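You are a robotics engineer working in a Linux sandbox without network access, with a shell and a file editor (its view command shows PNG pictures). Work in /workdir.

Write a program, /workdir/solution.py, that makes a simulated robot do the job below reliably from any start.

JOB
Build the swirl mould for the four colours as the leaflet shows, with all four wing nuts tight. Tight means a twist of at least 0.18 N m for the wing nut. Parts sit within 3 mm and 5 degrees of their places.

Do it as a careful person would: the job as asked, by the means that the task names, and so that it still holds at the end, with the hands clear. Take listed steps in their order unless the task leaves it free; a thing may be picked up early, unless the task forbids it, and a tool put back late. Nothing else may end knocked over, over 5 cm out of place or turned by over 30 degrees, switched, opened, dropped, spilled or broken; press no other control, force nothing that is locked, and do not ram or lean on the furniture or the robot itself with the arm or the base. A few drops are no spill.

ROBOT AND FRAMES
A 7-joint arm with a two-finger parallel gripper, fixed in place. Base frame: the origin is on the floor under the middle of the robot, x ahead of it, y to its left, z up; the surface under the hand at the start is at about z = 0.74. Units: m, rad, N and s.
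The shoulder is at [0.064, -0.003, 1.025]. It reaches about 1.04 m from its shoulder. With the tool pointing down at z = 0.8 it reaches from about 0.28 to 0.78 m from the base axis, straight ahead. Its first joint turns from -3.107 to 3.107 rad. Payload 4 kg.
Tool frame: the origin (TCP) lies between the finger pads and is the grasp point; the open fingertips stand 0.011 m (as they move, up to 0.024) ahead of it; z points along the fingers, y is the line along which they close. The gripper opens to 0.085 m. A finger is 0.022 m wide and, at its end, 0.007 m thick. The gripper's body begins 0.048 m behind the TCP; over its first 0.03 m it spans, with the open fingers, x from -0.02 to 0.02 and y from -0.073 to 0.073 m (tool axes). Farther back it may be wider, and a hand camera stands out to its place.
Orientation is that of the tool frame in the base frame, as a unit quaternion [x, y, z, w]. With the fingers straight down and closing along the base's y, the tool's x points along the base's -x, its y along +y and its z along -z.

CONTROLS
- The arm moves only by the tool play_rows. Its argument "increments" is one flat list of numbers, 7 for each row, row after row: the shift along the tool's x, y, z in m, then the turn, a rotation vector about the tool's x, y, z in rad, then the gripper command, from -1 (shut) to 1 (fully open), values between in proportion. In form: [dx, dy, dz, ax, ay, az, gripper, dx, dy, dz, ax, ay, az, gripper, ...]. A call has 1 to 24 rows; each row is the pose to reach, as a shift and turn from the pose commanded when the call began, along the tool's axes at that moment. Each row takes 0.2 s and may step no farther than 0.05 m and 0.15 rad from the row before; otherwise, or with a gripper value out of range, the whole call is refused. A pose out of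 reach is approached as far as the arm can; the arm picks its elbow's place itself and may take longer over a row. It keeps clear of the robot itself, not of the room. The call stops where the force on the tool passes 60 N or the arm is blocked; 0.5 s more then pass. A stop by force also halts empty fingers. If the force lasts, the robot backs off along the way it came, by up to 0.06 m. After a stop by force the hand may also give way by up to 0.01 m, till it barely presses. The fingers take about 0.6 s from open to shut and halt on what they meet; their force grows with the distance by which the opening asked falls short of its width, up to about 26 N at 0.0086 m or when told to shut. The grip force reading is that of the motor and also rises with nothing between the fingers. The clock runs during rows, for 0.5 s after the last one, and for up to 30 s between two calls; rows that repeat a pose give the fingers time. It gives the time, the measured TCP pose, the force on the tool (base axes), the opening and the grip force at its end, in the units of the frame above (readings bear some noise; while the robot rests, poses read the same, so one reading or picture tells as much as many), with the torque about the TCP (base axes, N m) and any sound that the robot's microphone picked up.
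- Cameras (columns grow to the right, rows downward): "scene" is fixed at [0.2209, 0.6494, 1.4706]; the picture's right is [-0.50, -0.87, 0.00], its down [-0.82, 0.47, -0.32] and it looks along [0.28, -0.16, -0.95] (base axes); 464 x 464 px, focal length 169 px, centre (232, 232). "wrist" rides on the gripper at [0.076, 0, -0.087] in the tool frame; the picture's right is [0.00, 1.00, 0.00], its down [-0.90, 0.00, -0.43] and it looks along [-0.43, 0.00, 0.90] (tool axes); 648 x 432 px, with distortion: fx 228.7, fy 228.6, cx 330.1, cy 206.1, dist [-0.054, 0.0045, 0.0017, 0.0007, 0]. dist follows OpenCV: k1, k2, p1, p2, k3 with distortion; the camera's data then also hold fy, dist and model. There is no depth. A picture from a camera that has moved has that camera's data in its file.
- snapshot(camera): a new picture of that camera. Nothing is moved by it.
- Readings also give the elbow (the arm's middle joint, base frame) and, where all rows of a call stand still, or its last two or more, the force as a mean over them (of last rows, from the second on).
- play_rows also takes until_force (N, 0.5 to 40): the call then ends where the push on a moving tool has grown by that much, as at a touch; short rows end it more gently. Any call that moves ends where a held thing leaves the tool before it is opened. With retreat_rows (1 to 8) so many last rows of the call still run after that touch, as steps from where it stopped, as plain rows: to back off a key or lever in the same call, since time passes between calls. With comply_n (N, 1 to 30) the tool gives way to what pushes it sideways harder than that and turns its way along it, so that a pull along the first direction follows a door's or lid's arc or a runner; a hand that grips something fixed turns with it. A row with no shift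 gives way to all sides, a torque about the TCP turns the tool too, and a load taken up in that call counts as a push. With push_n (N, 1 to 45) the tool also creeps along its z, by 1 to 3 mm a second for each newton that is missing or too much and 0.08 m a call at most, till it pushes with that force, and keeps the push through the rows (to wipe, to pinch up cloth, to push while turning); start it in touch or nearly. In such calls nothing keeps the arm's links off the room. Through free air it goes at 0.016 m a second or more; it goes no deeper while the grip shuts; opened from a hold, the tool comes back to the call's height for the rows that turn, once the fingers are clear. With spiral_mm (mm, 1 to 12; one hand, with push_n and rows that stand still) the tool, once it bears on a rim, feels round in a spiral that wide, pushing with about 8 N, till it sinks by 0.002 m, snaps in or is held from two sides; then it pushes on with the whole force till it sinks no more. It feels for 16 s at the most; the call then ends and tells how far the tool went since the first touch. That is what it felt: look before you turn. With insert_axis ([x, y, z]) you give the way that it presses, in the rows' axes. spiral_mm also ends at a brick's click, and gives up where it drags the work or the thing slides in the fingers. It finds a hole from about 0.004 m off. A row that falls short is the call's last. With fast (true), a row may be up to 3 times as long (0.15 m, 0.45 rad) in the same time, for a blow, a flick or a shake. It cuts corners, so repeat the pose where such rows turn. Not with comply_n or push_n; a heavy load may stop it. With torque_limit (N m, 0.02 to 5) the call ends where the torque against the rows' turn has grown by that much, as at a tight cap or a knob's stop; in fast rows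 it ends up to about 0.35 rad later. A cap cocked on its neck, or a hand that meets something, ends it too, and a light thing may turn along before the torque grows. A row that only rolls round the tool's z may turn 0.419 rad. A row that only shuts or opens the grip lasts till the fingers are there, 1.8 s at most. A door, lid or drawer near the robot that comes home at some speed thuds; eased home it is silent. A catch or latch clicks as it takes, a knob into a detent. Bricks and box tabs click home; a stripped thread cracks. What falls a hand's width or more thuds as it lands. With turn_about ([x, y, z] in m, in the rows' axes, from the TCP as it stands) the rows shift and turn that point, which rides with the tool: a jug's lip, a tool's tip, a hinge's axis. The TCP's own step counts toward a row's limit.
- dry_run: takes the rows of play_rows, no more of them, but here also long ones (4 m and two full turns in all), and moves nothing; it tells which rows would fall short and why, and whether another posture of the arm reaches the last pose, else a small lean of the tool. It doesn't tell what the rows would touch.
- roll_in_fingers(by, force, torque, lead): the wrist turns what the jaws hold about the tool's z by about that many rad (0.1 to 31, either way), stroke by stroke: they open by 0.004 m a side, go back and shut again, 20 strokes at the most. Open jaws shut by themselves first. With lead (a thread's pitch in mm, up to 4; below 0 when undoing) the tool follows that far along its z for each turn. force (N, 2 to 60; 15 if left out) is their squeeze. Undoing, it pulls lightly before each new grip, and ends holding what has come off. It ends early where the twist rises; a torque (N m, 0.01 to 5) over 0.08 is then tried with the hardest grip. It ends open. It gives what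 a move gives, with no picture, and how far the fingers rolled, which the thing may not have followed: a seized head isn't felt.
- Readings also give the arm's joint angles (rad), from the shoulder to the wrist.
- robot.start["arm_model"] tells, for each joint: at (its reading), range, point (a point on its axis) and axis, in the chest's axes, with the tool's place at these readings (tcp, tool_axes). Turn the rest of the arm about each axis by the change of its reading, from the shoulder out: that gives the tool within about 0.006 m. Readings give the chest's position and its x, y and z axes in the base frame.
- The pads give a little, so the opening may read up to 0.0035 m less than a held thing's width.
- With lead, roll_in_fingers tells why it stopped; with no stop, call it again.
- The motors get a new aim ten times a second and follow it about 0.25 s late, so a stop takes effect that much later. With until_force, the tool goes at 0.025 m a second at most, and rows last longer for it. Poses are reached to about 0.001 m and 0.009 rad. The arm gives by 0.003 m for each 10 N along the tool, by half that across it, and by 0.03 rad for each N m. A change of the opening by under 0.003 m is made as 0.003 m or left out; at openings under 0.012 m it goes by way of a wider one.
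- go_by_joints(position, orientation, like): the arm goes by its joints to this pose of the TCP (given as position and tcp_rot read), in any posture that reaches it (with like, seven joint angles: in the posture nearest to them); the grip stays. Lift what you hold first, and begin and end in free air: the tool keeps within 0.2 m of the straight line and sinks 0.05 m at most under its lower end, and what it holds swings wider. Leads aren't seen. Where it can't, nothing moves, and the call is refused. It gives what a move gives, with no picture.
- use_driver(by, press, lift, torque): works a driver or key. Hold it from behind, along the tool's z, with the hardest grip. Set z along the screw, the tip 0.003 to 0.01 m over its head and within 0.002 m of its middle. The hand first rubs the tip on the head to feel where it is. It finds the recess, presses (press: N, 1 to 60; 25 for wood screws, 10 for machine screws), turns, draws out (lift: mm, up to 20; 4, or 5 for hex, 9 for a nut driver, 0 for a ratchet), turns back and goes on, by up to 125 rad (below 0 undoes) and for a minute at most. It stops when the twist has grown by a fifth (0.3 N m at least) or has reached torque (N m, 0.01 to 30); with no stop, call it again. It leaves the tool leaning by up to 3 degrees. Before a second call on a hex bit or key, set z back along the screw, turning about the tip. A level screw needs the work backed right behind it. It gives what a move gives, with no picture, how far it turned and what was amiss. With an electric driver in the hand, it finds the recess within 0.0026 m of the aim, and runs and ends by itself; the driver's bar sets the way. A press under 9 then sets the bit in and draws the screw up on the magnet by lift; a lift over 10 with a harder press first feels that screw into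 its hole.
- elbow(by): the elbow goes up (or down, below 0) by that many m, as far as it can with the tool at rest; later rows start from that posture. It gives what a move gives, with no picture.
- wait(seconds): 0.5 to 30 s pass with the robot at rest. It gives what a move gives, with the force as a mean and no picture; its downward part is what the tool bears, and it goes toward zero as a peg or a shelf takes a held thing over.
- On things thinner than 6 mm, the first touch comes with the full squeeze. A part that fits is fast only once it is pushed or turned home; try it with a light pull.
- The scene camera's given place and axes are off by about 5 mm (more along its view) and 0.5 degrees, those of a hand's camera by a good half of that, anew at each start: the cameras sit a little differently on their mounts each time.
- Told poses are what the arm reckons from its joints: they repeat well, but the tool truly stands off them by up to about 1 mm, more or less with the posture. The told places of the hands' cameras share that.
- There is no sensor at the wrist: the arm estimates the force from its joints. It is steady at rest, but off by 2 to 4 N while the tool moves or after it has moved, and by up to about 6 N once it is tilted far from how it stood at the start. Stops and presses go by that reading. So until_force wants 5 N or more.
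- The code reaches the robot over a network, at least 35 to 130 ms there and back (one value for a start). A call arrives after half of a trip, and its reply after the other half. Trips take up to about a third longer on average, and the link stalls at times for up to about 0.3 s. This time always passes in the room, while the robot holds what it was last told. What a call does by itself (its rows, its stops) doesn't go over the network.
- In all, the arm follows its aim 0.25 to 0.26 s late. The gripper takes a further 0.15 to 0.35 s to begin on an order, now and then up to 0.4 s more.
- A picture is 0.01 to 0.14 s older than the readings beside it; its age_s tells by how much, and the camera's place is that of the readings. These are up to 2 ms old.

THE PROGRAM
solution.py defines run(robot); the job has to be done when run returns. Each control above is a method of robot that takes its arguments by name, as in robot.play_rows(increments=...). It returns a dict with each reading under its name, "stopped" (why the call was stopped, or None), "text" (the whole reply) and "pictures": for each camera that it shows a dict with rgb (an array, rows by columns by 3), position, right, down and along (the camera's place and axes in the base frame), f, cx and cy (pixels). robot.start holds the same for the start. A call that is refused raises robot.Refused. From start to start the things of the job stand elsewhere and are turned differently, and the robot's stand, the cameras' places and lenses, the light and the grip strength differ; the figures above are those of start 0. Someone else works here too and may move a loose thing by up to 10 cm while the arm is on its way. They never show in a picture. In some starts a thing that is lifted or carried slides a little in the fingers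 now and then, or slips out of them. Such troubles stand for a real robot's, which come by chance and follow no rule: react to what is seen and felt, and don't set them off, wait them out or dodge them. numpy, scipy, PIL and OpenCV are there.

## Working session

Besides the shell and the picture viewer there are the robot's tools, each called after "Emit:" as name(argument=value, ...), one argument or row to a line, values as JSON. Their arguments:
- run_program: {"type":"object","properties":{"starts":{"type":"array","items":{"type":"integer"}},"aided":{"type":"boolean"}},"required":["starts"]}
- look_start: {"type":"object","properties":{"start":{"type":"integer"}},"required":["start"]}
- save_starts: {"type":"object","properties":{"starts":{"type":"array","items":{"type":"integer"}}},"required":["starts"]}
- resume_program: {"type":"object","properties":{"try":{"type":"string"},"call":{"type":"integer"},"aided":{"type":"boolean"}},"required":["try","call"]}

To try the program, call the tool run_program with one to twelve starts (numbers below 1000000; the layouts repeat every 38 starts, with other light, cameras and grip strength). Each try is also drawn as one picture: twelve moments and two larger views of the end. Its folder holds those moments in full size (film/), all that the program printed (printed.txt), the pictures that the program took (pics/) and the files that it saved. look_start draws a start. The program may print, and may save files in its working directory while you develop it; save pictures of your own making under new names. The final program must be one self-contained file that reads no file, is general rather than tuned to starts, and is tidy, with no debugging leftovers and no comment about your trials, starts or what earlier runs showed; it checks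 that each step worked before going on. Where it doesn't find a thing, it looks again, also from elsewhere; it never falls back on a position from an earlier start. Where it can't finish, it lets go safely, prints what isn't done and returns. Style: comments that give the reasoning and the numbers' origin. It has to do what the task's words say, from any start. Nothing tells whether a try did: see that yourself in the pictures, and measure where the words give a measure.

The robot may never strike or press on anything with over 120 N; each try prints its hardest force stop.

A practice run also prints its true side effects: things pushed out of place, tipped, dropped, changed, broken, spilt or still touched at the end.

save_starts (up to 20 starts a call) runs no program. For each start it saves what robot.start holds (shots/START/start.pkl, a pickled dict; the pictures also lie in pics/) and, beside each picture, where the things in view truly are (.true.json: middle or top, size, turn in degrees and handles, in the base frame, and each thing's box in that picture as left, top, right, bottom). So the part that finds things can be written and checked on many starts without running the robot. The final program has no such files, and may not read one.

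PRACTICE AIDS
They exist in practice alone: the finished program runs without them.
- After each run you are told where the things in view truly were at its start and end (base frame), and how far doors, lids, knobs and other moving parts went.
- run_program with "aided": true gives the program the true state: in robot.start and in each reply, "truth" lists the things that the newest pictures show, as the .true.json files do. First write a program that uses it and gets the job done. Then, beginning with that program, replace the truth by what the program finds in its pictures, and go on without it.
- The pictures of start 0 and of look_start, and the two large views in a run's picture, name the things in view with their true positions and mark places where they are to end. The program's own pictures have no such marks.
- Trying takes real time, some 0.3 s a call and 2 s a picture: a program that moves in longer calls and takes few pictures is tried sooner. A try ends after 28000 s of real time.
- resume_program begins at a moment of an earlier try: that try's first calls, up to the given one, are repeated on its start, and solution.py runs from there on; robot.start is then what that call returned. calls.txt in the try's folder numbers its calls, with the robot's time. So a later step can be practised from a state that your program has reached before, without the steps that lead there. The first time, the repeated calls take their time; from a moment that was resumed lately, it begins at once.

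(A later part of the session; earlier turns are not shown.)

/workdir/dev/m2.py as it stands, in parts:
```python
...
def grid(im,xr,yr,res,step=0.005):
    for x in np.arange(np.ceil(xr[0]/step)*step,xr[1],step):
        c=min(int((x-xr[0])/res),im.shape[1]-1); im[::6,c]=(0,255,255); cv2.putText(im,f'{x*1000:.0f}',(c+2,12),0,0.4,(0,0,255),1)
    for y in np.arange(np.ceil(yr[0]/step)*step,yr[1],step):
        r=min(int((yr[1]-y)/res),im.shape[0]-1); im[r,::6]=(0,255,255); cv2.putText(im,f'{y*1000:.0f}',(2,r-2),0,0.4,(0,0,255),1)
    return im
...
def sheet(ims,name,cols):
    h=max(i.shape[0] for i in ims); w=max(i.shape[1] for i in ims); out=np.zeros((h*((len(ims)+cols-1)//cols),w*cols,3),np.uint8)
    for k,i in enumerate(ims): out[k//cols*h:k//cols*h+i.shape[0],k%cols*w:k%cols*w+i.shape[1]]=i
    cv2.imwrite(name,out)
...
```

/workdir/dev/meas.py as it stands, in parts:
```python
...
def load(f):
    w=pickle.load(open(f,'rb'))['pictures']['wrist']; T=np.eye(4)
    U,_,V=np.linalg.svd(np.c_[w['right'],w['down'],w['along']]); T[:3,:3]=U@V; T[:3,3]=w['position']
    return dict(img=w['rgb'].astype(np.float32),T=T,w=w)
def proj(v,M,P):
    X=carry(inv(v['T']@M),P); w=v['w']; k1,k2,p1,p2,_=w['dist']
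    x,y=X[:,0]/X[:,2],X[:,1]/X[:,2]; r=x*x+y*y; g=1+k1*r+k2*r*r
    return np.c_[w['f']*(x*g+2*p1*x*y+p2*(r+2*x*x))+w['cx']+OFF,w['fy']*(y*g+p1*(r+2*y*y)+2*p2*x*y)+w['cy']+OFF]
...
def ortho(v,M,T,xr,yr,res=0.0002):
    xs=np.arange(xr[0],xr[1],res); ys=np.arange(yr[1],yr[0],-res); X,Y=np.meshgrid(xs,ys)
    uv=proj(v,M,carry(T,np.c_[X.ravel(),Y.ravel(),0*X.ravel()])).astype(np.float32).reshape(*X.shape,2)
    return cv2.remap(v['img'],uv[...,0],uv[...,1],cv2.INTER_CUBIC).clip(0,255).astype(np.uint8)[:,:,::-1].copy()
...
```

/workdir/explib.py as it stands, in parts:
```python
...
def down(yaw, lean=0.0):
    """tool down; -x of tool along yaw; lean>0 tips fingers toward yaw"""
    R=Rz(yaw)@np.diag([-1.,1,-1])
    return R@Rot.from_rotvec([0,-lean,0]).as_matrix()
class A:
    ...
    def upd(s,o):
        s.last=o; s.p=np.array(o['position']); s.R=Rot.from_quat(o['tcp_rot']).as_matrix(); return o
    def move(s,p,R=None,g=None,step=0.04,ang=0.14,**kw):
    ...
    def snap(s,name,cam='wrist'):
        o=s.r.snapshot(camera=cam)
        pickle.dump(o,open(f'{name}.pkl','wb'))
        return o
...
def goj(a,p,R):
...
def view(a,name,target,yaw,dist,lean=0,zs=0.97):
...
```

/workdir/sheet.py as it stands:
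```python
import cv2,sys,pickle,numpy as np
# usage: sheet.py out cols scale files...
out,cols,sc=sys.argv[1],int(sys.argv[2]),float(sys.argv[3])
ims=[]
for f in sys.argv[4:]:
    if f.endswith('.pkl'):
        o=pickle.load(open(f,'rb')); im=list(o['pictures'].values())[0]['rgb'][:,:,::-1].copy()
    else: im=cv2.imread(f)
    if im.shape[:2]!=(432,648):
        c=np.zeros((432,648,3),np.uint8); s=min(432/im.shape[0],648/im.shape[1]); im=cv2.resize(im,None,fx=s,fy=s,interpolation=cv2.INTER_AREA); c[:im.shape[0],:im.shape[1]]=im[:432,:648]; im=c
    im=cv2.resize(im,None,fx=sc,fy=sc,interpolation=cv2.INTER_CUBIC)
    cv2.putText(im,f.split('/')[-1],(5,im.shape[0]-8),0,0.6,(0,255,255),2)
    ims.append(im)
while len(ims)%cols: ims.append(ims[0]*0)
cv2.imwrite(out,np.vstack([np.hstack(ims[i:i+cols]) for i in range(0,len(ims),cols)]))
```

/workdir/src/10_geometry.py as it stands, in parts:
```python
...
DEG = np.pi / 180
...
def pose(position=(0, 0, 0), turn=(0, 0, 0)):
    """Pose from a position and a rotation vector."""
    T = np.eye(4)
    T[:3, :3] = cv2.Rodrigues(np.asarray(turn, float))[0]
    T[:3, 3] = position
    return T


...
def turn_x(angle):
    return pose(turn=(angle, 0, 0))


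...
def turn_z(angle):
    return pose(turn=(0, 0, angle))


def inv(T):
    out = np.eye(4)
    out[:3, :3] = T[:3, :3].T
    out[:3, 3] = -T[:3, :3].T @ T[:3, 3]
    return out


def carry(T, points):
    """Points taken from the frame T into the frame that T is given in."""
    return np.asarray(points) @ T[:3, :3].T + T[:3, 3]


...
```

View /workdir/v/a.png

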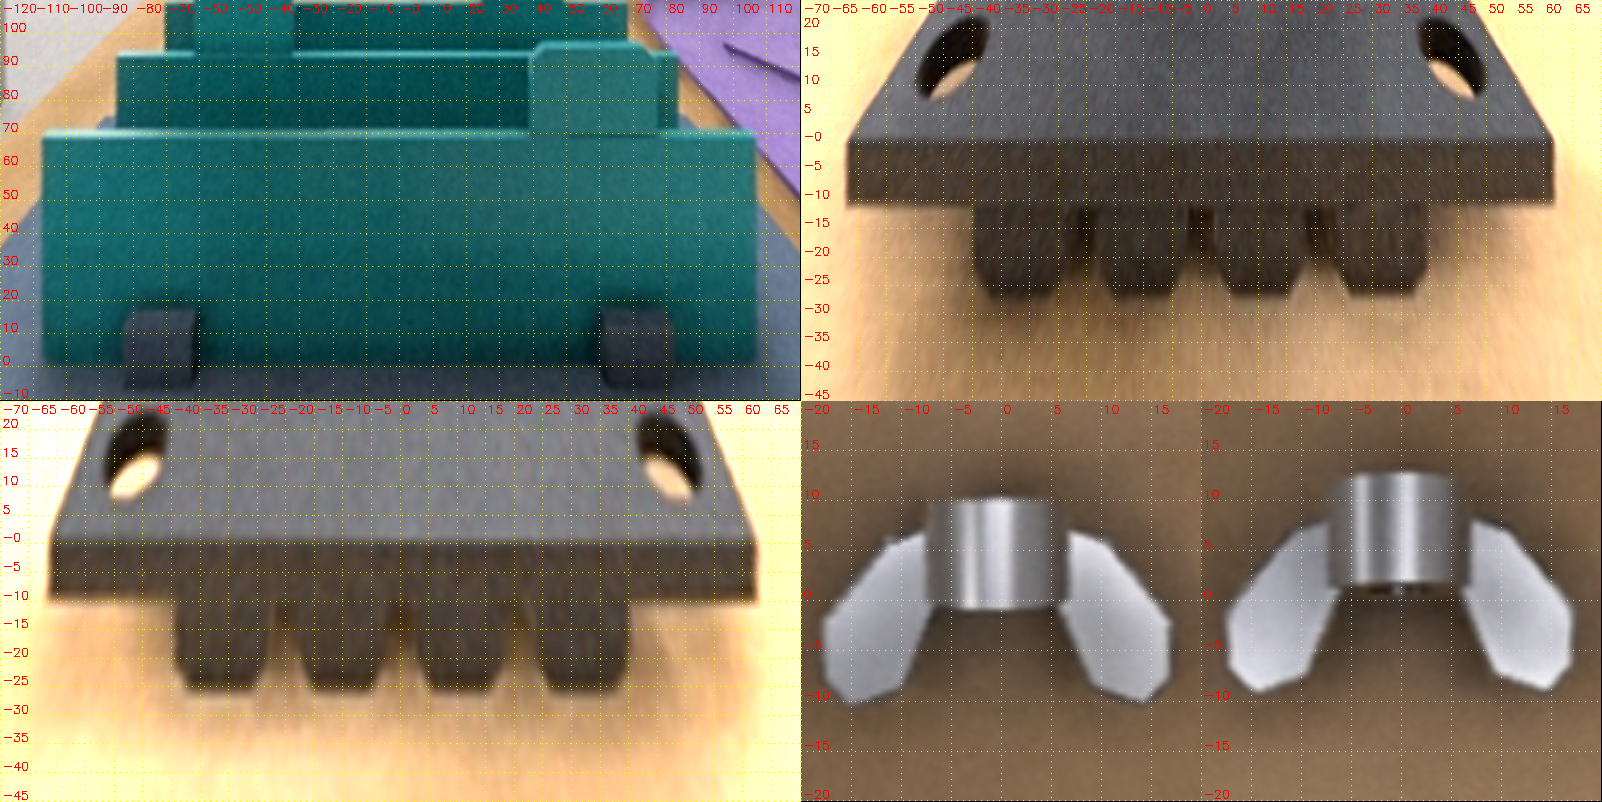

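View /workdir/v/b.png

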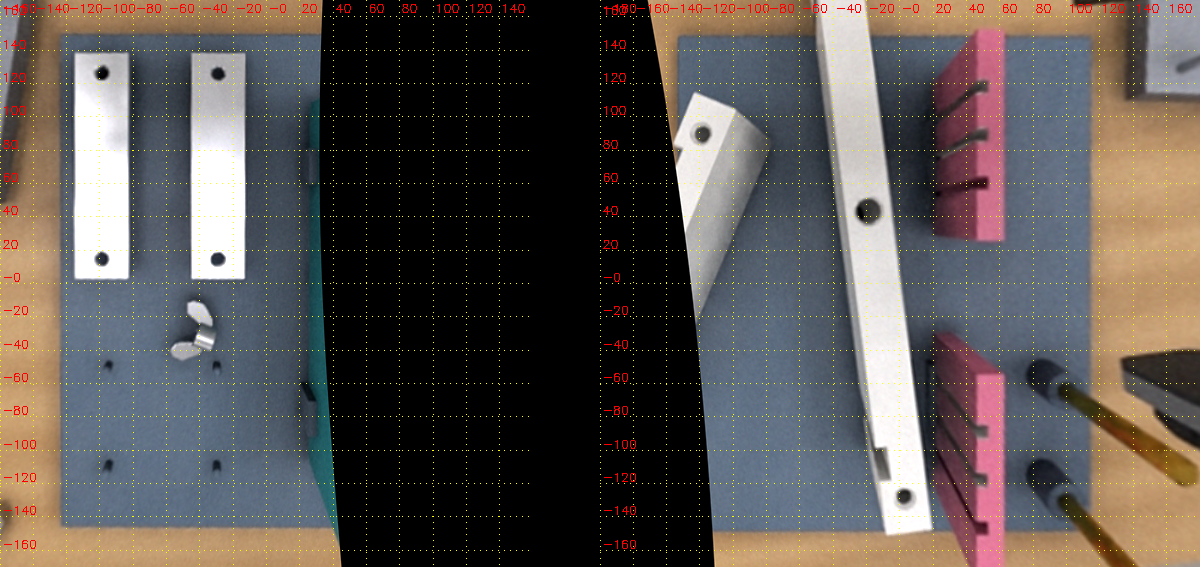

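```bash
cd /workdir
cat > dev/col.py <<'E'
exec(open('/workdir/dev/meas.py').read())
import json
np.set_printoptions(precision=2,suppress=True,linewidth=200)
rows={}
for i in range(38):
    v=load(f'shots/{i}/start.pkl'); img=v['img']
    th=json.load(open(f'shots/{i}/pics/000_wrist.true.json'))['things']
    L=np.log(cv2.GaussianBlur(img,(0,0),0.8)+4); a=L[...,0]-L[...,1]; b=L[...,1]-L[...,2]
    m=(a>0.08)&(a<0.6)&(b>0.15)&(b<0.75)&(L[...,1]>4)
    wood=np.array([np.median(a[m]),np.median(b[m]),np.median(L[...,1][m])]); rows.setdefault('wood',[]).append(wood)
    F=np.dstack([a,b,L[...,1]])-wood
    rows.setdefault('woodlo',[]).append(np.percentile(F[m],3,axis=0));rows.setdefault('woodhi',[]).append(np.percentile(F[m],97,axis=0))
    for t in th:
        if t['tilt']>1 and t['name']!='wing nut': continue
        T=pose(t['centre'],(0,0,t['yaw']*DEG)); h=t['size'][2]/2
        P={'mould base':[('base',[[x,0,-0.038] for x in(-.08,0,.08)])],'long mould wall':[('walltop',[[x,0,h] for x in(-.06,.06,.03)]),('wallside',[[x,s*.01,0] for x in(-.06,.06) for s in(1,-1)])],
         'slotted mould end':[('endtop',[[x,-.002,h] for x in(-.03,.03,.01)]),('endside',[[.035,s*.006,0] for s in(1,-1)]),('board',[[.07,-.02,-h]])],
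         'divider':[('div',[[x,s*.0015,0.01] for x in(-.05,.05) for s in (1,-1)])],'spacer comb':[('comb',[[x,0,h] for x in(-.02,0,.02)])],
         'clamp bar':[('bar',[[0,y,h] for y in(-.03,0,.03)])],'brass pin':[('pin',[[0,0,.03],[0,0,.05]])],'wing nut':[('nut',[[0,0,0]])]}.get(t['name'],[])
        for n,p in P:
            p=np.array(p,float); W=carry(T,p); uv=proj(v,np.eye(4),W); c=carry(inv(T),v['T'][:3,3])
            for q,(x,y) in zip(p,uv):
                if n.endswith('side') or n=='div':
                    if q[1]*c[1]<0 or abs(c[1])<0.08: continue
                if 2<x<645 and 2<y<228: rows.setdefault(n,[]).append(F[int(y+.5),int(x+.5)])
for n,r in rows.items():
    r=np.array(r); print(f'{n:9}',len(r),*[np.percentile(r[:,k],[0,10,50,90,100]) for k in range(3)])
E
python3 dev/col.py
cat explib.py > solution.py; cat >> solution.py <<'E'
def run(robot):
    a=A(robot); s=robot.start['pictures']['scene']
    if s['position'][1]>0:
        c=s['position']+0.2*s['along']; r=s['right']
        for k,(yaw,g) in enumerate(((np.arctan2(r[1],r[0]),1),(np.arctan2(r[1],r[0])+np.pi,0))):
          for j,lean in enumerate((60,)):
            # tool level, across the picture
            z=-s['down'] if k==0 else -s['down']
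            x=s['right'] if k==0 else s['along']
            x=x-z*(x@z); x/=np.linalg.norm(x); R=np.c_[x,np.cross(z,x),z]
            try:
                a.upd(robot.go_by_joints(position=list(map(float,c+0.07*z)),orientation=Rot.from_matrix(R).as_quat().tolist()))
            except robot.Refused as e: print(e); continue
            for g in (1,0,-0.5,-1):
                a.move(a.p,a.R,g); o=a.snap(f'grip{k}_{g}','scene'); pickle.dump(a.last,open(f'pose{k}_{g}.pkl','wb'))
    else:
        w=np.array([0.155,0.713,0.75])
        view(a,'w0',w,134,0.2,40); view(a,'w1',w,-46,0.22,-10);view(a,'w2',w+[-0.05,-0.05,0],44,0.2,0)
        view(a,'w3',w+[-0.08,-0.08,0],-46,0.14,10)
E
```

```text
wood      38 [0.13 0.18 0.21 0.24 0.31] [0.27 0.29 0.34 0.38 0.43] [4.79 4.92 5.02 5.12 5.2 ]
woodlo    38 [-0.13 -0.07 -0.05 -0.03 -0.02] [-0.23 -0.16 -0.12 -0.08 -0.07] [-0.51 -0.43 -0.32 -0.26 -0.18]
woodhi    38 [0.02 0.02 0.02 0.03 0.03] [0.04 0.04 0.05 0.06 0.06] [0.08 0.09 0.1  0.12 0.17]
pin       70 [-0.21 -0.14  0.01  0.21  0.44] [-0.33 -0.13  0.38  0.91  1.1 ] [-1.15 -0.78 -0.34  0.35  0.53]
walltop   78 [-0.23 -0.22 -0.2  -0.19 -0.18] [-0.4  -0.35 -0.33 -0.31 -0.3 ] [0.32 0.38 0.46 0.5  0.58]
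wallside  44 [-0.22 -0.2  -0.18 -0.15 -0.13] [-0.35 -0.34 -0.32 -0.27 -0.24] [-0.78 -0.35 -0.13  0.1   0.18]
endtop    112 [-0.2   0.26  0.34  0.39  0.47] [-0.56 -0.54 -0.53 -0.5  -0.34] [-0.66 -0.32 -0.14 -0.09 -0.04]
endside   31 [0.06 0.24 0.42 0.46 0.48] [-0.58 -0.57 -0.54 -0.5  -0.45] [-0.9  -0.82 -0.69 -0.54 -0.38]
board     47 [-0.35 -0.34 -0.31 -0.13  0.35] [-0.53 -0.48 -0.46 -0.32 -0.12] [-0.92 -0.35 -0.28 -0.17 -0.06]
comb      74 [-0.24 -0.22 -0.21 -0.19 -0.15] [-0.38 -0.37 -0.36 -0.33 -0.29] [-0.91 -0.87 -0.71 -0.64 -0.53]
nut       66 [-0.29 -0.24 -0.16 -0.03  0.02] [-0.41 -0.36 -0.29 -0.14 -0.01] [-1.19 -0.66 -0.22  0.15  0.47]
base      57 [-0.24 -0.23 -0.22 -0.22 -0.17] [-0.4  -0.38 -0.37 -0.35 -0.34] [-0.13  0.    0.06  0.09  0.11]
bar       33 [-0.51 -0.39 -0.2  -0.2  -0.19] [-0.37 -0.35 -0.33 -0.33 -0.32] [-0.21 -0.09  0.19  0.25  0.36]
div       3 [-1.65 -1.61 -1.45 -1.4  -1.39] [-0.37 -0.37 -0.36 -0.36 -0.36] [-0.79 -0.76 -0.61 -0.48 -0.45]
```

Emit:
run_program(
  starts=[1,11],
  aided=true,
)

```text
start 1: the program ran to its end; ended at 0 s after 2 calls; force stops 0; side effects: none; picture: runs/008_start1/film.png
truly, at the start (base frame, m): mould base middle [0.504, 0.521, 0.796], turned -40.0 degrees; brass pin middle [0.191, 0.493, 0.798], turned -44.0 degrees; brass pin middle [0.233, 0.536, 0.798], turned -44.0 degrees; long mould wall middle [0.07, 0.76, 0.78], turned -93.0 degrees; long mould wall middle [0.182, 0.662, 0.783], turned 46.0 degrees; slotted mould end middle [0.176, 0.563, 0.783], turned 46.0 degrees; slotted mould end middle [0.281, 0.67, 0.783], turned 46.0 degrees; divider middle [0.642, 0.201, 0.796], turned 45.0 degrees; divider middle [0.669, 0.174, 0.796], turned -135.0 degrees; divider middle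 [0.696, 0.147, 0.796], turned 45.0 degrees; spacer comb middle [0.32, 0.625, 0.762], turned 46.0 degrees; clamp bar middle [0.605, 0.336, 0.76], turned -45.0 degrees; clamp bar middle [0.651, 0.29, 0.76], turned -45.0 degrees; wing nut middle [0.393, 0.229, 0.747], turned 34.0 degrees; wing nut middle [0.586, 0.221, 0.755], turned 174.0 degrees; wing nut middle [0.351, 0.492, 0.747], turned 133.0 degrees
truly, at the end (base frame, m): mould base middle [0.504, 0.521, 0.796], turned -40.0 degrees; brass pin middle [0.191, 0.493, 0.798], turned -44.0 degrees; brass pin middle [0.233, 0.536, 0.798], turned -44.0 degrees; long mould wall middle [0.07, 0.76, 0.78], turned -93.0 degrees; long mould wall middle [0.182, 0.662, 0.783], turned 46.0 degrees; slotted mould end middle [0.176, 0.563, 0.783], turned 46.0 degrees; slotted mould end middle [0.281, 0.67, 0.783], turned 46.0 degrees; divider middle [0.642, 0.201, 0.796], turned 45.0 degrees; divider middle [0.669, 0.174, 0.796], turned -135.0 degrees; divider middle [0.696, 0.147, 0.796], turned 45.0 degrees; spacer comb middle [0.32, 0.625, 0.762], turned 46.0 degrees; clamp bar middle [0.605, 0.336, 0.76], turned -45.0 degrees; clamp bar middle [0.651, 0.29, 0.76], turned -45.0 degrees; wing nut middle [0.393, 0.229, 0.747], turned 34.0 degrees; wing nut middle [0.586, 0.221, 0.755], turned 174.0 degrees; wing nut middle [0.351, 0.492, 0.747], turned 133.0 degrees
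it found no way there; nothing moved
it found no way there; nothing moved

start 11: the program ran to its end; ended at 29 s after 11 calls; force stops 0; side effects: none; picture: runs/008_start11/film.png
truly, at the start (base frame, m): mould base middle [0.555, 0.466, 0.796], turned -44.0 degrees; brass pin middle [0.23, 0.418, 0.798], turned -46.0 degrees; brass pin middle [0.273, 0.46, 0.798], turned -46.0 degrees; long mould wall middle [0.155, 0.713, 0.75], turned 44.0 degrees; long mould wall middle [0.225, 0.587, 0.783], turned 44.0 degrees; slotted mould end middle [0.217, 0.489, 0.783], turned 44.0 degrees; slotted mould end middle [0.324, 0.593, 0.783], turned 44.0 degrees; divider middle [0.705, 0.131, 0.796], turned 48.0 degrees; divider middle [0.734, 0.106, 0.796], turned -132.0 degrees; divider middle [0.762, 0.081, 0.796], turned 48.0 degrees; spacer comb middle [0.352, 0.384, 0.754], turned -85.0 degrees; clamp bar middle [0.66, 0.265, 0.76], turned -42.0 degrees; clamp bar middle [0.709, 0.222, 0.76], turned -42.0 degrees; wing nut middle [0.426, 0.253, 0.747], turned -146.0 degrees; wing nut middle [0.664, 0.132, 0.755], turned -145.0 degrees; wing nut middle [0.41, 0.172, 0.747], turned -52.0 degrees
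truly, at the end (base frame, m): mould base middle [0.555, 0.466, 0.796], turned -44.0 degrees; brass pin middle [0.23, 0.418, 0.798], turned -46.0 degrees; long mould wall middle [0.155, 0.713, 0.75], turned 44.0 degrees; long mould wall middle [0.225, 0.587, 0.783], turned 44.0 degrees; slotted mould end middle [0.217, 0.489, 0.783], turned 44.0 degrees; slotted mould end middle [0.324, 0.593, 0.783], turned 44.0 degrees; divider middle [0.705, 0.131, 0.796], turned 48.0 degrees; divider middle [0.734, 0.106, 0.796], turned -132.0 degrees; divider middle [0.762, 0.081, 0.796], turned 48.0 degrees; spacer comb middle [0.352, 0.384, 0.754], turned -85.0 degrees; clamp bar middle [0.66, 0.265, 0.76], turned -42.0 degrees; clamp bar middle [0.709, 0.222, 0.76], turned -42.0 degrees; mould wall board middle [0.246, 0.566, 0.756], turned -46.0 degrees
goj [0.177 0.69  0.97 ] [0.1769, 0.6899, 0.9699] [ 1.13  0.82  0.    1.09 -0.75  1.08 -1.62] [ 1.13  0.82 -0.01  1.09 -0.74  1.08 -1.63] None
move [0.1772 0.6901 0.8689] -> [0.1787 0.6908 0.8696] None [-0.4, -0.7, -1.5] 0.0852 []
move [0.1787 0.6908 0.97  ] -> [0.177  0.6906 0.9686] None [0.4, -0.1, -1.9] 0.0852 []
goj [0.205 0.661 0.97 ] [0.2043, 0.6618, 0.9704] [ 1.29  0.92  0.    0.67 -0.15  1.47  1.06] [ 1.28  0.92 -0.02  0.66 -0.14  1.47  1.06] None
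move [0.2048 0.6614 0.8708] -> [0.2054 0.6609 0.8694] None [-0.4, -0.2, -1.2] 0.0852 []
move [0.2054 0.6609 0.97  ] -> [0.2053 0.6604 0.9711] None [-1.4, -0.2, -1.5] 0.0852 []
no posture [np.float64(0.14240566961760986), np.float64(0.6991222352638677), 0.97]
goj [0.109 0.598 0.97 ] [0.1088, 0.5974, 0.9697] [1.55 0.87 0.   0.76 0.12 1.63 0.79] [ 1.54  0.87 -0.02  0.76  0.13  1.63  0.78] None
move [0.1092 0.5976 0.8115] -> [0.1105 0.5972 0.8116] None [-1.8, 0.3, -0.3] 0.0852 []
```

```bash
cd /workdir; cat explib.py > solution.py; cat >> solution.py <<'E'
def run(robot):
    a=A(robot); s=robot.start['pictures']['scene']
    h=s['along'].copy(); h[2]=0; h/=np.linalg.norm(h); c=s['position']+0.2*h+[0,0,-0.12]; r=s['right']
    y0=np.arctan2(r[1],r[0])
    for k,yaw in enumerate((y0+np.pi,y0+np.pi/2)):
        goj(a,c,down(yaw))
        for g in (1,0,-0.5,-1):
            a.move(a.p,a.R,g); o=a.snap(f'grip{k}_{g}','scene'); pickle.dump(a.last,open(f'pose{k}_{g}.pkl','wb'))
E
rm -f v/b.png; R=runs/008_start11; python3 sheet.py v/b.png 3 1 $R/w0.pkl $R/w1.pkl $R/w3.pkl
```

```text
(no output)
```

Emit:
run_program(
  starts=[11],
  aided=true,
)

```text
start 11: the program ran to its end; ended at 23 s after 18 calls; force stops 0; side effects: none; picture: runs/009_start11/film.png
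truly, at the start (base frame, m): mould base middle [0.555, 0.466, 0.796], turned -44.0 degrees; brass pin middle [0.23, 0.418, 0.798], turned -46.0 degrees; brass pin middle [0.273, 0.46, 0.798], turned -46.0 degrees; long mould wall middle [0.155, 0.713, 0.75], turned 44.0 degrees; long mould wall middle [0.225, 0.587, 0.783], turned 44.0 degrees; slotted mould end middle [0.217, 0.489, 0.783], turned 44.0 degrees; slotted mould end middle [0.324, 0.593, 0.783], turned 44.0 degrees; divider middle [0.705, 0.131, 0.796], turned 48.0 degrees; divider middle [0.734, 0.106, 0.796], turned -132.0 degrees; divider middle [0.762, 0.081, 0.796], turned 48.0 degrees; spacer comb middle [0.352, 0.384, 0.754], turned -85.0 degrees; clamp bar middle [0.66, 0.265, 0.76], turned -42.0 degrees; clamp bar middle [0.709, 0.222, 0.76], turned -42.0 degrees; wing nut middle [0.426, 0.253, 0.747], turned -146.0 degrees; wing nut middle [0.664, 0.132, 0.755], turned -145.0 degrees; wing nut middle [0.41, 0.172, 0.747], turned -52.0 degrees
truly, at the end (base frame, m): mould base middle [0.555, 0.466, 0.796], turned -44.0 degrees; brass pin middle [0.23, 0.418, 0.798], turned -46.0 degrees; long mould wall middle [0.155, 0.713, 0.75], turned 44.0 degrees; long mould wall middle [0.225, 0.587, 0.783], turned 44.0 degrees; slotted mould end middle [0.217, 0.489, 0.783], turned 44.0 degrees; slotted mould end middle [0.324, 0.593, 0.783], turned 44.0 degrees; divider middle [0.705, 0.131, 0.796], turned 48.0 degrees; divider middle [0.734, 0.106, 0.796], turned -132.0 degrees; divider middle [0.762, 0.081, 0.796], turned 48.0 degrees; spacer comb middle [0.352, 0.384, 0.754], turned -85.0 degrees; clamp bar middle [0.66, 0.265, 0.76], turned -42.0 degrees; clamp bar middle [0.709, 0.222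, 0.76], turned -42.0 degrees
goj [ 0.311 -0.318  1.193] [0.3109, -0.3181, 1.1935] [-0.9   0.24  0.    1.12 -0.    1.79  0.44] [-0.87  0.24  0.06  1.11 -0.02  1.8   0.46] None
move [ 0.3109 -0.3181  1.1935] -> [ 0.3111 -0.3179  1.1933] None [0.1, 0.2, -0.6] 0.0852 []
move [ 0.3111 -0.3179  1.1933] -> [ 0.3105 -0.3176  1.1934] None [-0.2, 0.0, -0.8] 0.0428 []
move [ 0.3105 -0.3176  1.1934] -> [ 0.3105 -0.3176  1.1934] None [-0.2, 0.0, -0.7] 0.0216 []
move [ 0.3105 -0.3176  1.1934] -> [ 0.3104 -0.3176  1.1934] None [-0.1, 0.0, -0.7] 0.0 []
goj [ 0.311 -0.318  1.193] [0.3105, -0.3176, 1.1933] [-0.9   0.24  0.    1.12 -0.    1.79 -1.13] [-0.87  0.23  0.05  1.12 -0.01  1.79 -1.11] None
move [ 0.3105 -0.3176  1.1933] -> [ 0.3105 -0.3177  1.1933] None [-0.2, 0.9, -0.9] 0.0852 []
move [ 0.3105 -0.3177  1.1933] -> [ 0.3104 -0.3177  1.1933] None [-0.3, 1.0, -0.9] 0.0428 []
move [ 0.3104 -0.3177  1.1933] -> [ 0.3105 -0.3177  1.1933] None [-0.3, 0.8, -0.8] 0.0208 []
move [ 0.3105 -0.3177  1.1933] -> [ 0.3105 -0.3177  1.1933] None [-0.4, 0.9, -0.8] 0.0 []
```

View /workdir/v/b.png

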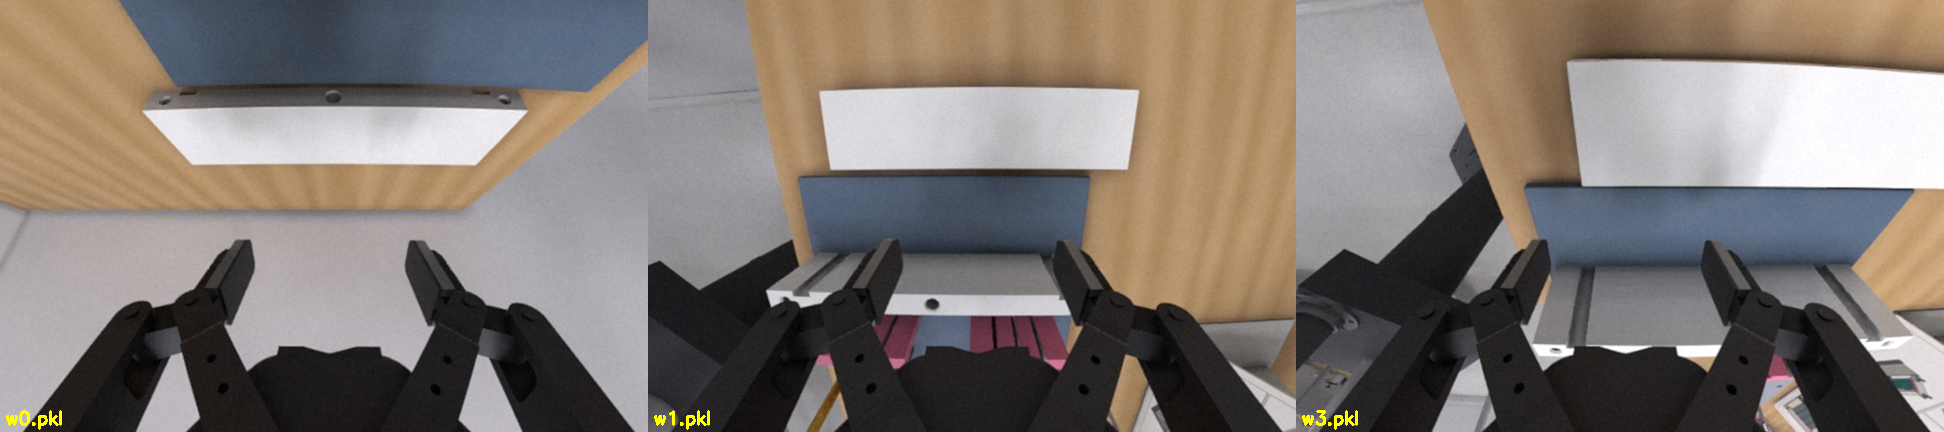

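```bash
cd /workdir; rm -f v/a.png; cat > dev/m4.py <<'E'
exec(open('/workdir/dev/m2.py').read().split("if __name__")[0])
ims=[]
for k,g in ((0,1),(1,1),(1,0),(1,-0.5),(1,-1)):
    w=pickle.load(open(f'runs/009_start11/grip{k}_{g}.pkl','rb'))['pictures']['scene']; w['dist']=[0]*5; w['fy']=w['f']
    o=pickle.load(open(f'runs/009_start11/pose{k}_{g}.pkl','rb'))
    T=np.eye(4); T[:3,:3]=np.c_[w['right'],w['down'],w['along']]; T[:3,3]=w['position']; v=dict(img=w['rgb'].astype(np.float32),T=T,w=w)
    H=pose(o['position'],Rotation.from_quat(o['tcp_rot']).as_rotvec())
    P=H@turn_x(-np.pi/2) if k==0 else H@turn_z(np.pi/2)@turn_x(-np.pi/2)
    xr,yr=((-0.07,0.13) if k==0 else (-0.09,0.09)),(-0.04,0.22)
    ims.append(grid(cv2.convertScaleAbs(ortho(v,np.eye(4),P,xr,yr,0.00045),alpha=1.6),xr,yr,0.00045,0.02))
sheet(ims,'v/a.png',5)
E
python3 dev/m4.py
```

```text
(no output)
```

View /workdir/v/a.png

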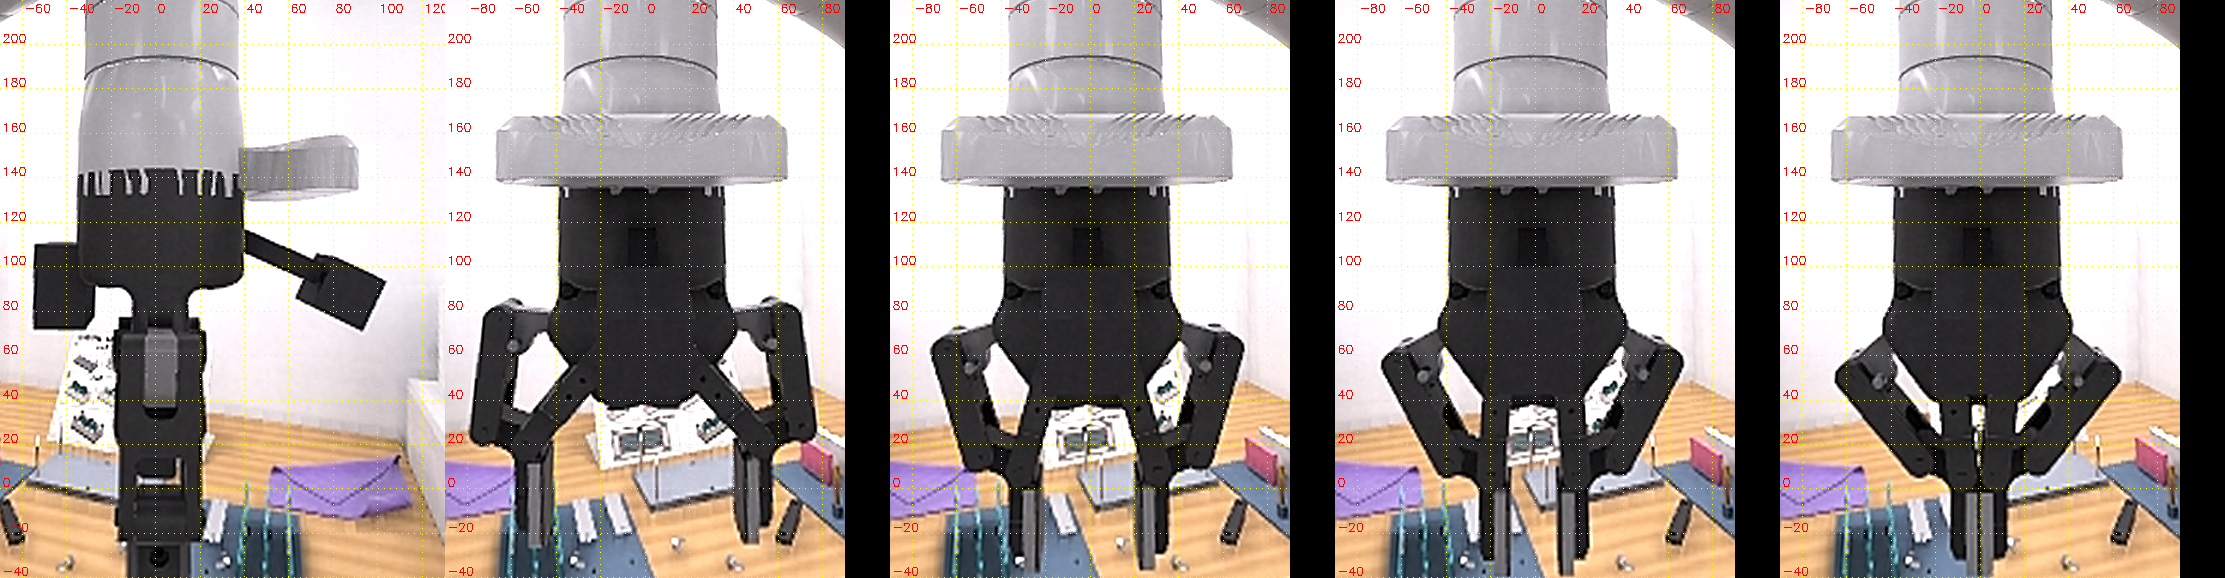

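```bash
cd /workdir; ls; ls src dev runs; cat src/10_geometry.py; cat explib.py
```

```text
crop.py
dev
explib.py
pics
runs
sheet.py
shots
solution.py
src
start0
tab.py
tab2.py
v
dev:
B0.npy
M0.npy
col.py
m1.py
m2.py
m3.py
m4.py
meas.py
x0.pkl

runs:
003_start1
004_start10
005_start0
006_start0
007_start0
008_start1
008_start11
009_start11

src:
10_geometry.py
# ---------------------------------------------------------------------------
# Geometry. A pose is a 4 x 4 matrix; lengths are in m and angles in rad.
# ---------------------------------------------------------------------------

MM = 0.001
DEG = np.pi / 180
UP = np.array([0.0, 0.0, 1.0])


def pose(position=(0, 0, 0), turn=(0, 0, 0)):
    """Pose from a position and a rotation vector."""
    T = np.eye(4)
    T[:3, :3] = cv2.Rodrigues(np.asarray(turn, float))[0]
    T[:3, 3] = position
    return T


def shift(x=0.0, y=0.0, z=0.0):
    return pose((x, y, z))


def turn_x(angle):
    return pose(turn=(angle, 0, 0))


def turn_y(angle):
    return pose(turn=(0, angle, 0))


def turn_z(angle):
    return pose(turn=(0, 0, angle))


def inv(T):
    out = np.eye(4)
    out[:3, :3] = T[:3, :3].T
    out[:3, 3] = -T[:3, :3].T @ T[:3, 3]
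    return out


def carry(T, points):
    """Points taken from the frame T into the frame that T is given in."""
    return np.asarray(points) @ T[:3, :3].T + T[:3, 3]


def rotvec(T):
    return Rotation.from_matrix(T[:3, :3]).as_rotvec()


def moved(T, offset):
    """T shifted by an offset given in the outer frame."""
    return pose(offset) @ T


def at_height(T, z):
    return moved(T, (0, 0, z - T[2, 3]))


def between(A, B, share):
    """Pose that lies this share of the way from A to B."""
    step = inv(A) @ B
    return A @ pose(share * step[:3, 3], share * rotvec(step))


def gap(A, B):
    """Distance and angle between two poses."""
    step = inv(A) @ B
    return np.linalg.norm(step[:3, 3]), np.linalg.norm(rotvec(step))


def heading(vector):
    return np.arctan2(vector[1], vector[0])


def wrap(angle):
    return (angle + np.pi) % (2 * np.pi) - np.pi


def unit(vectors):
    return vectors / np.maximum(np.linalg.norm(vectors, axis=-1, keepdims=True), 1e-12)


def spaced(low, high, step):
    """Evenly spaced values from low to high, no farther apart than step."""
    return np.linspace(low, high, max(2, int(np.ceil((high - low) / step)) + 1))


def hand_pose(position, yaw, lean=0.0):
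    """Tool pointing down, the camera looking towards yaw; lean tips the fingers that way too."""
    return pose(position, (0, 0, yaw)) @ turn_y(np.pi - lean)


import numpy as np, pickle, cv2
from scipy.spatial.transform import Rotation as Rot
def Rz(a): return Rot.from_rotvec([0,0,a]).as_matrix()
def down(yaw, lean=0.0):
    """tool down; -x of tool along yaw; lean>0 tips fingers toward yaw"""
    R=Rz(yaw)@np.diag([-1.,1,-1])
    return R@Rot.from_rotvec([0,-lean,0]).as_matrix()
class A:
    def __init__(s,robot):
        s.r=robot; s.last=robot.start; s.g=1.0; s.n=0
        s.p=np.array(s.last['position']); s.R=Rot.from_quat(s.last['tcp_rot']).as_matrix()
    def upd(s,o):
        s.last=o; s.p=np.array(o['position']); s.R=Rot.from_quat(o['tcp_rot']).as_matrix(); return o
    def move(s,p,R=None,g=None,step=0.04,ang=0.14,**kw):
        R=s.R if R is None else R
        if g is not None: s.g=g
        p=np.array(p,float)
        while True:
            d=s.R.T@(p-s.p); rv=Rot.from_matrix(s.R.T@R).as_rotvec()
            n=max(1,int(np.ceil(max(np.linalg.norm(d)/step,np.linalg.norm(rv)/ang))))
            rows=[[*(d*k/n),*(rv*k/n),s.g] for k in range(1,min(n,24)+1)]
            o=s.upd(s.r.play_rows(increments=[float(x) for r in rows for x in r],**kw))
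            if n<=24 or o['stopped']: break
        print('move',np.round(p,4),'->',np.round(s.p,4),o['stopped'],o['force'],o['opening'],list(o.get('pictures',{})))
        return o
    def snap(s,name,cam='wrist'):
        o=s.r.snapshot(camera=cam)
        pickle.dump(o,open(f'{name}.pkl','wb'))
        return o
def Ry(a): return Rot.from_rotvec([0,a,0]).as_matrix()
def ik(p,R,j3=0.0):
    L1,L2,L3=0.4208,0.3143,0.3095
    W=np.array(p)-L3*R[:,2]-[0.06,0,1.025]
    c=(W@W-L1*L1-L2*L2)/(2*L1*L2)
    if abs(c)>1: return None
    j4=np.arccos(c); w=np.array([L2*np.sin(j4)*np.cos(j3),-L2*np.sin(j4)*np.sin(j3),L1+L2*c])
    rho=np.hypot(*W[:2]); j1=np.arctan2(W[1],W[0])-np.arcsin(np.clip(w[1]/rho,-1,1))
    j2=np.arctan2(np.sqrt(max(rho**2-w[1]**2,0)),W[2])-np.arctan2(w[0],w[2])
    M=(Rz(j1)@Ry(j2)@Rz(-j3)@Ry(j4)).T@R@Rz(np.pi)
    return np.array([j1,j2,j3,j4,-np.arctan2(M[1,2],M[0,2]),np.arccos(np.clip(M[2,2],-1,1)),-np.arctan2(M[2,1],-M[2,0])])
def goj(a,p,R):
    for j3 in (0,0.5,-0.5,1,-1):
        q=ik(p,R,j3)
        if q is None or abs(q[6])>2.9 or q[5]>2.0: continue
        try:
            o=a.upd(a.r.go_by_joints(position=[float(x) for x in p],orientation=Rot.from_matrix(R).as_quat().tolist(),like=q.tolist()))
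            print('goj',np.round(p,3),o['position'],np.round(q,2),np.round(o['joint angles'],2),o['stopped']); return True
        except a.r.Refused as e: print('refused',e)
    print('no posture',p); return False
def view(a,name,target,yaw,dist,lean=0,zs=0.97):
    R=down(np.radians(yaw),np.radians(lean))
    d=R@np.array([-0.12,0,0.993])
    p=np.array(target)-d*dist-R@np.array([0.076,0,-0.087])
    if a.p[2]<zs-0.005: a.move([a.p[0],a.p[1],zs])
    if not goj(a,[p[0],p[1],max(p[2],zs)],R): return
    if p[2]<zs: a.move(p,R)
    a.snap(name)
```

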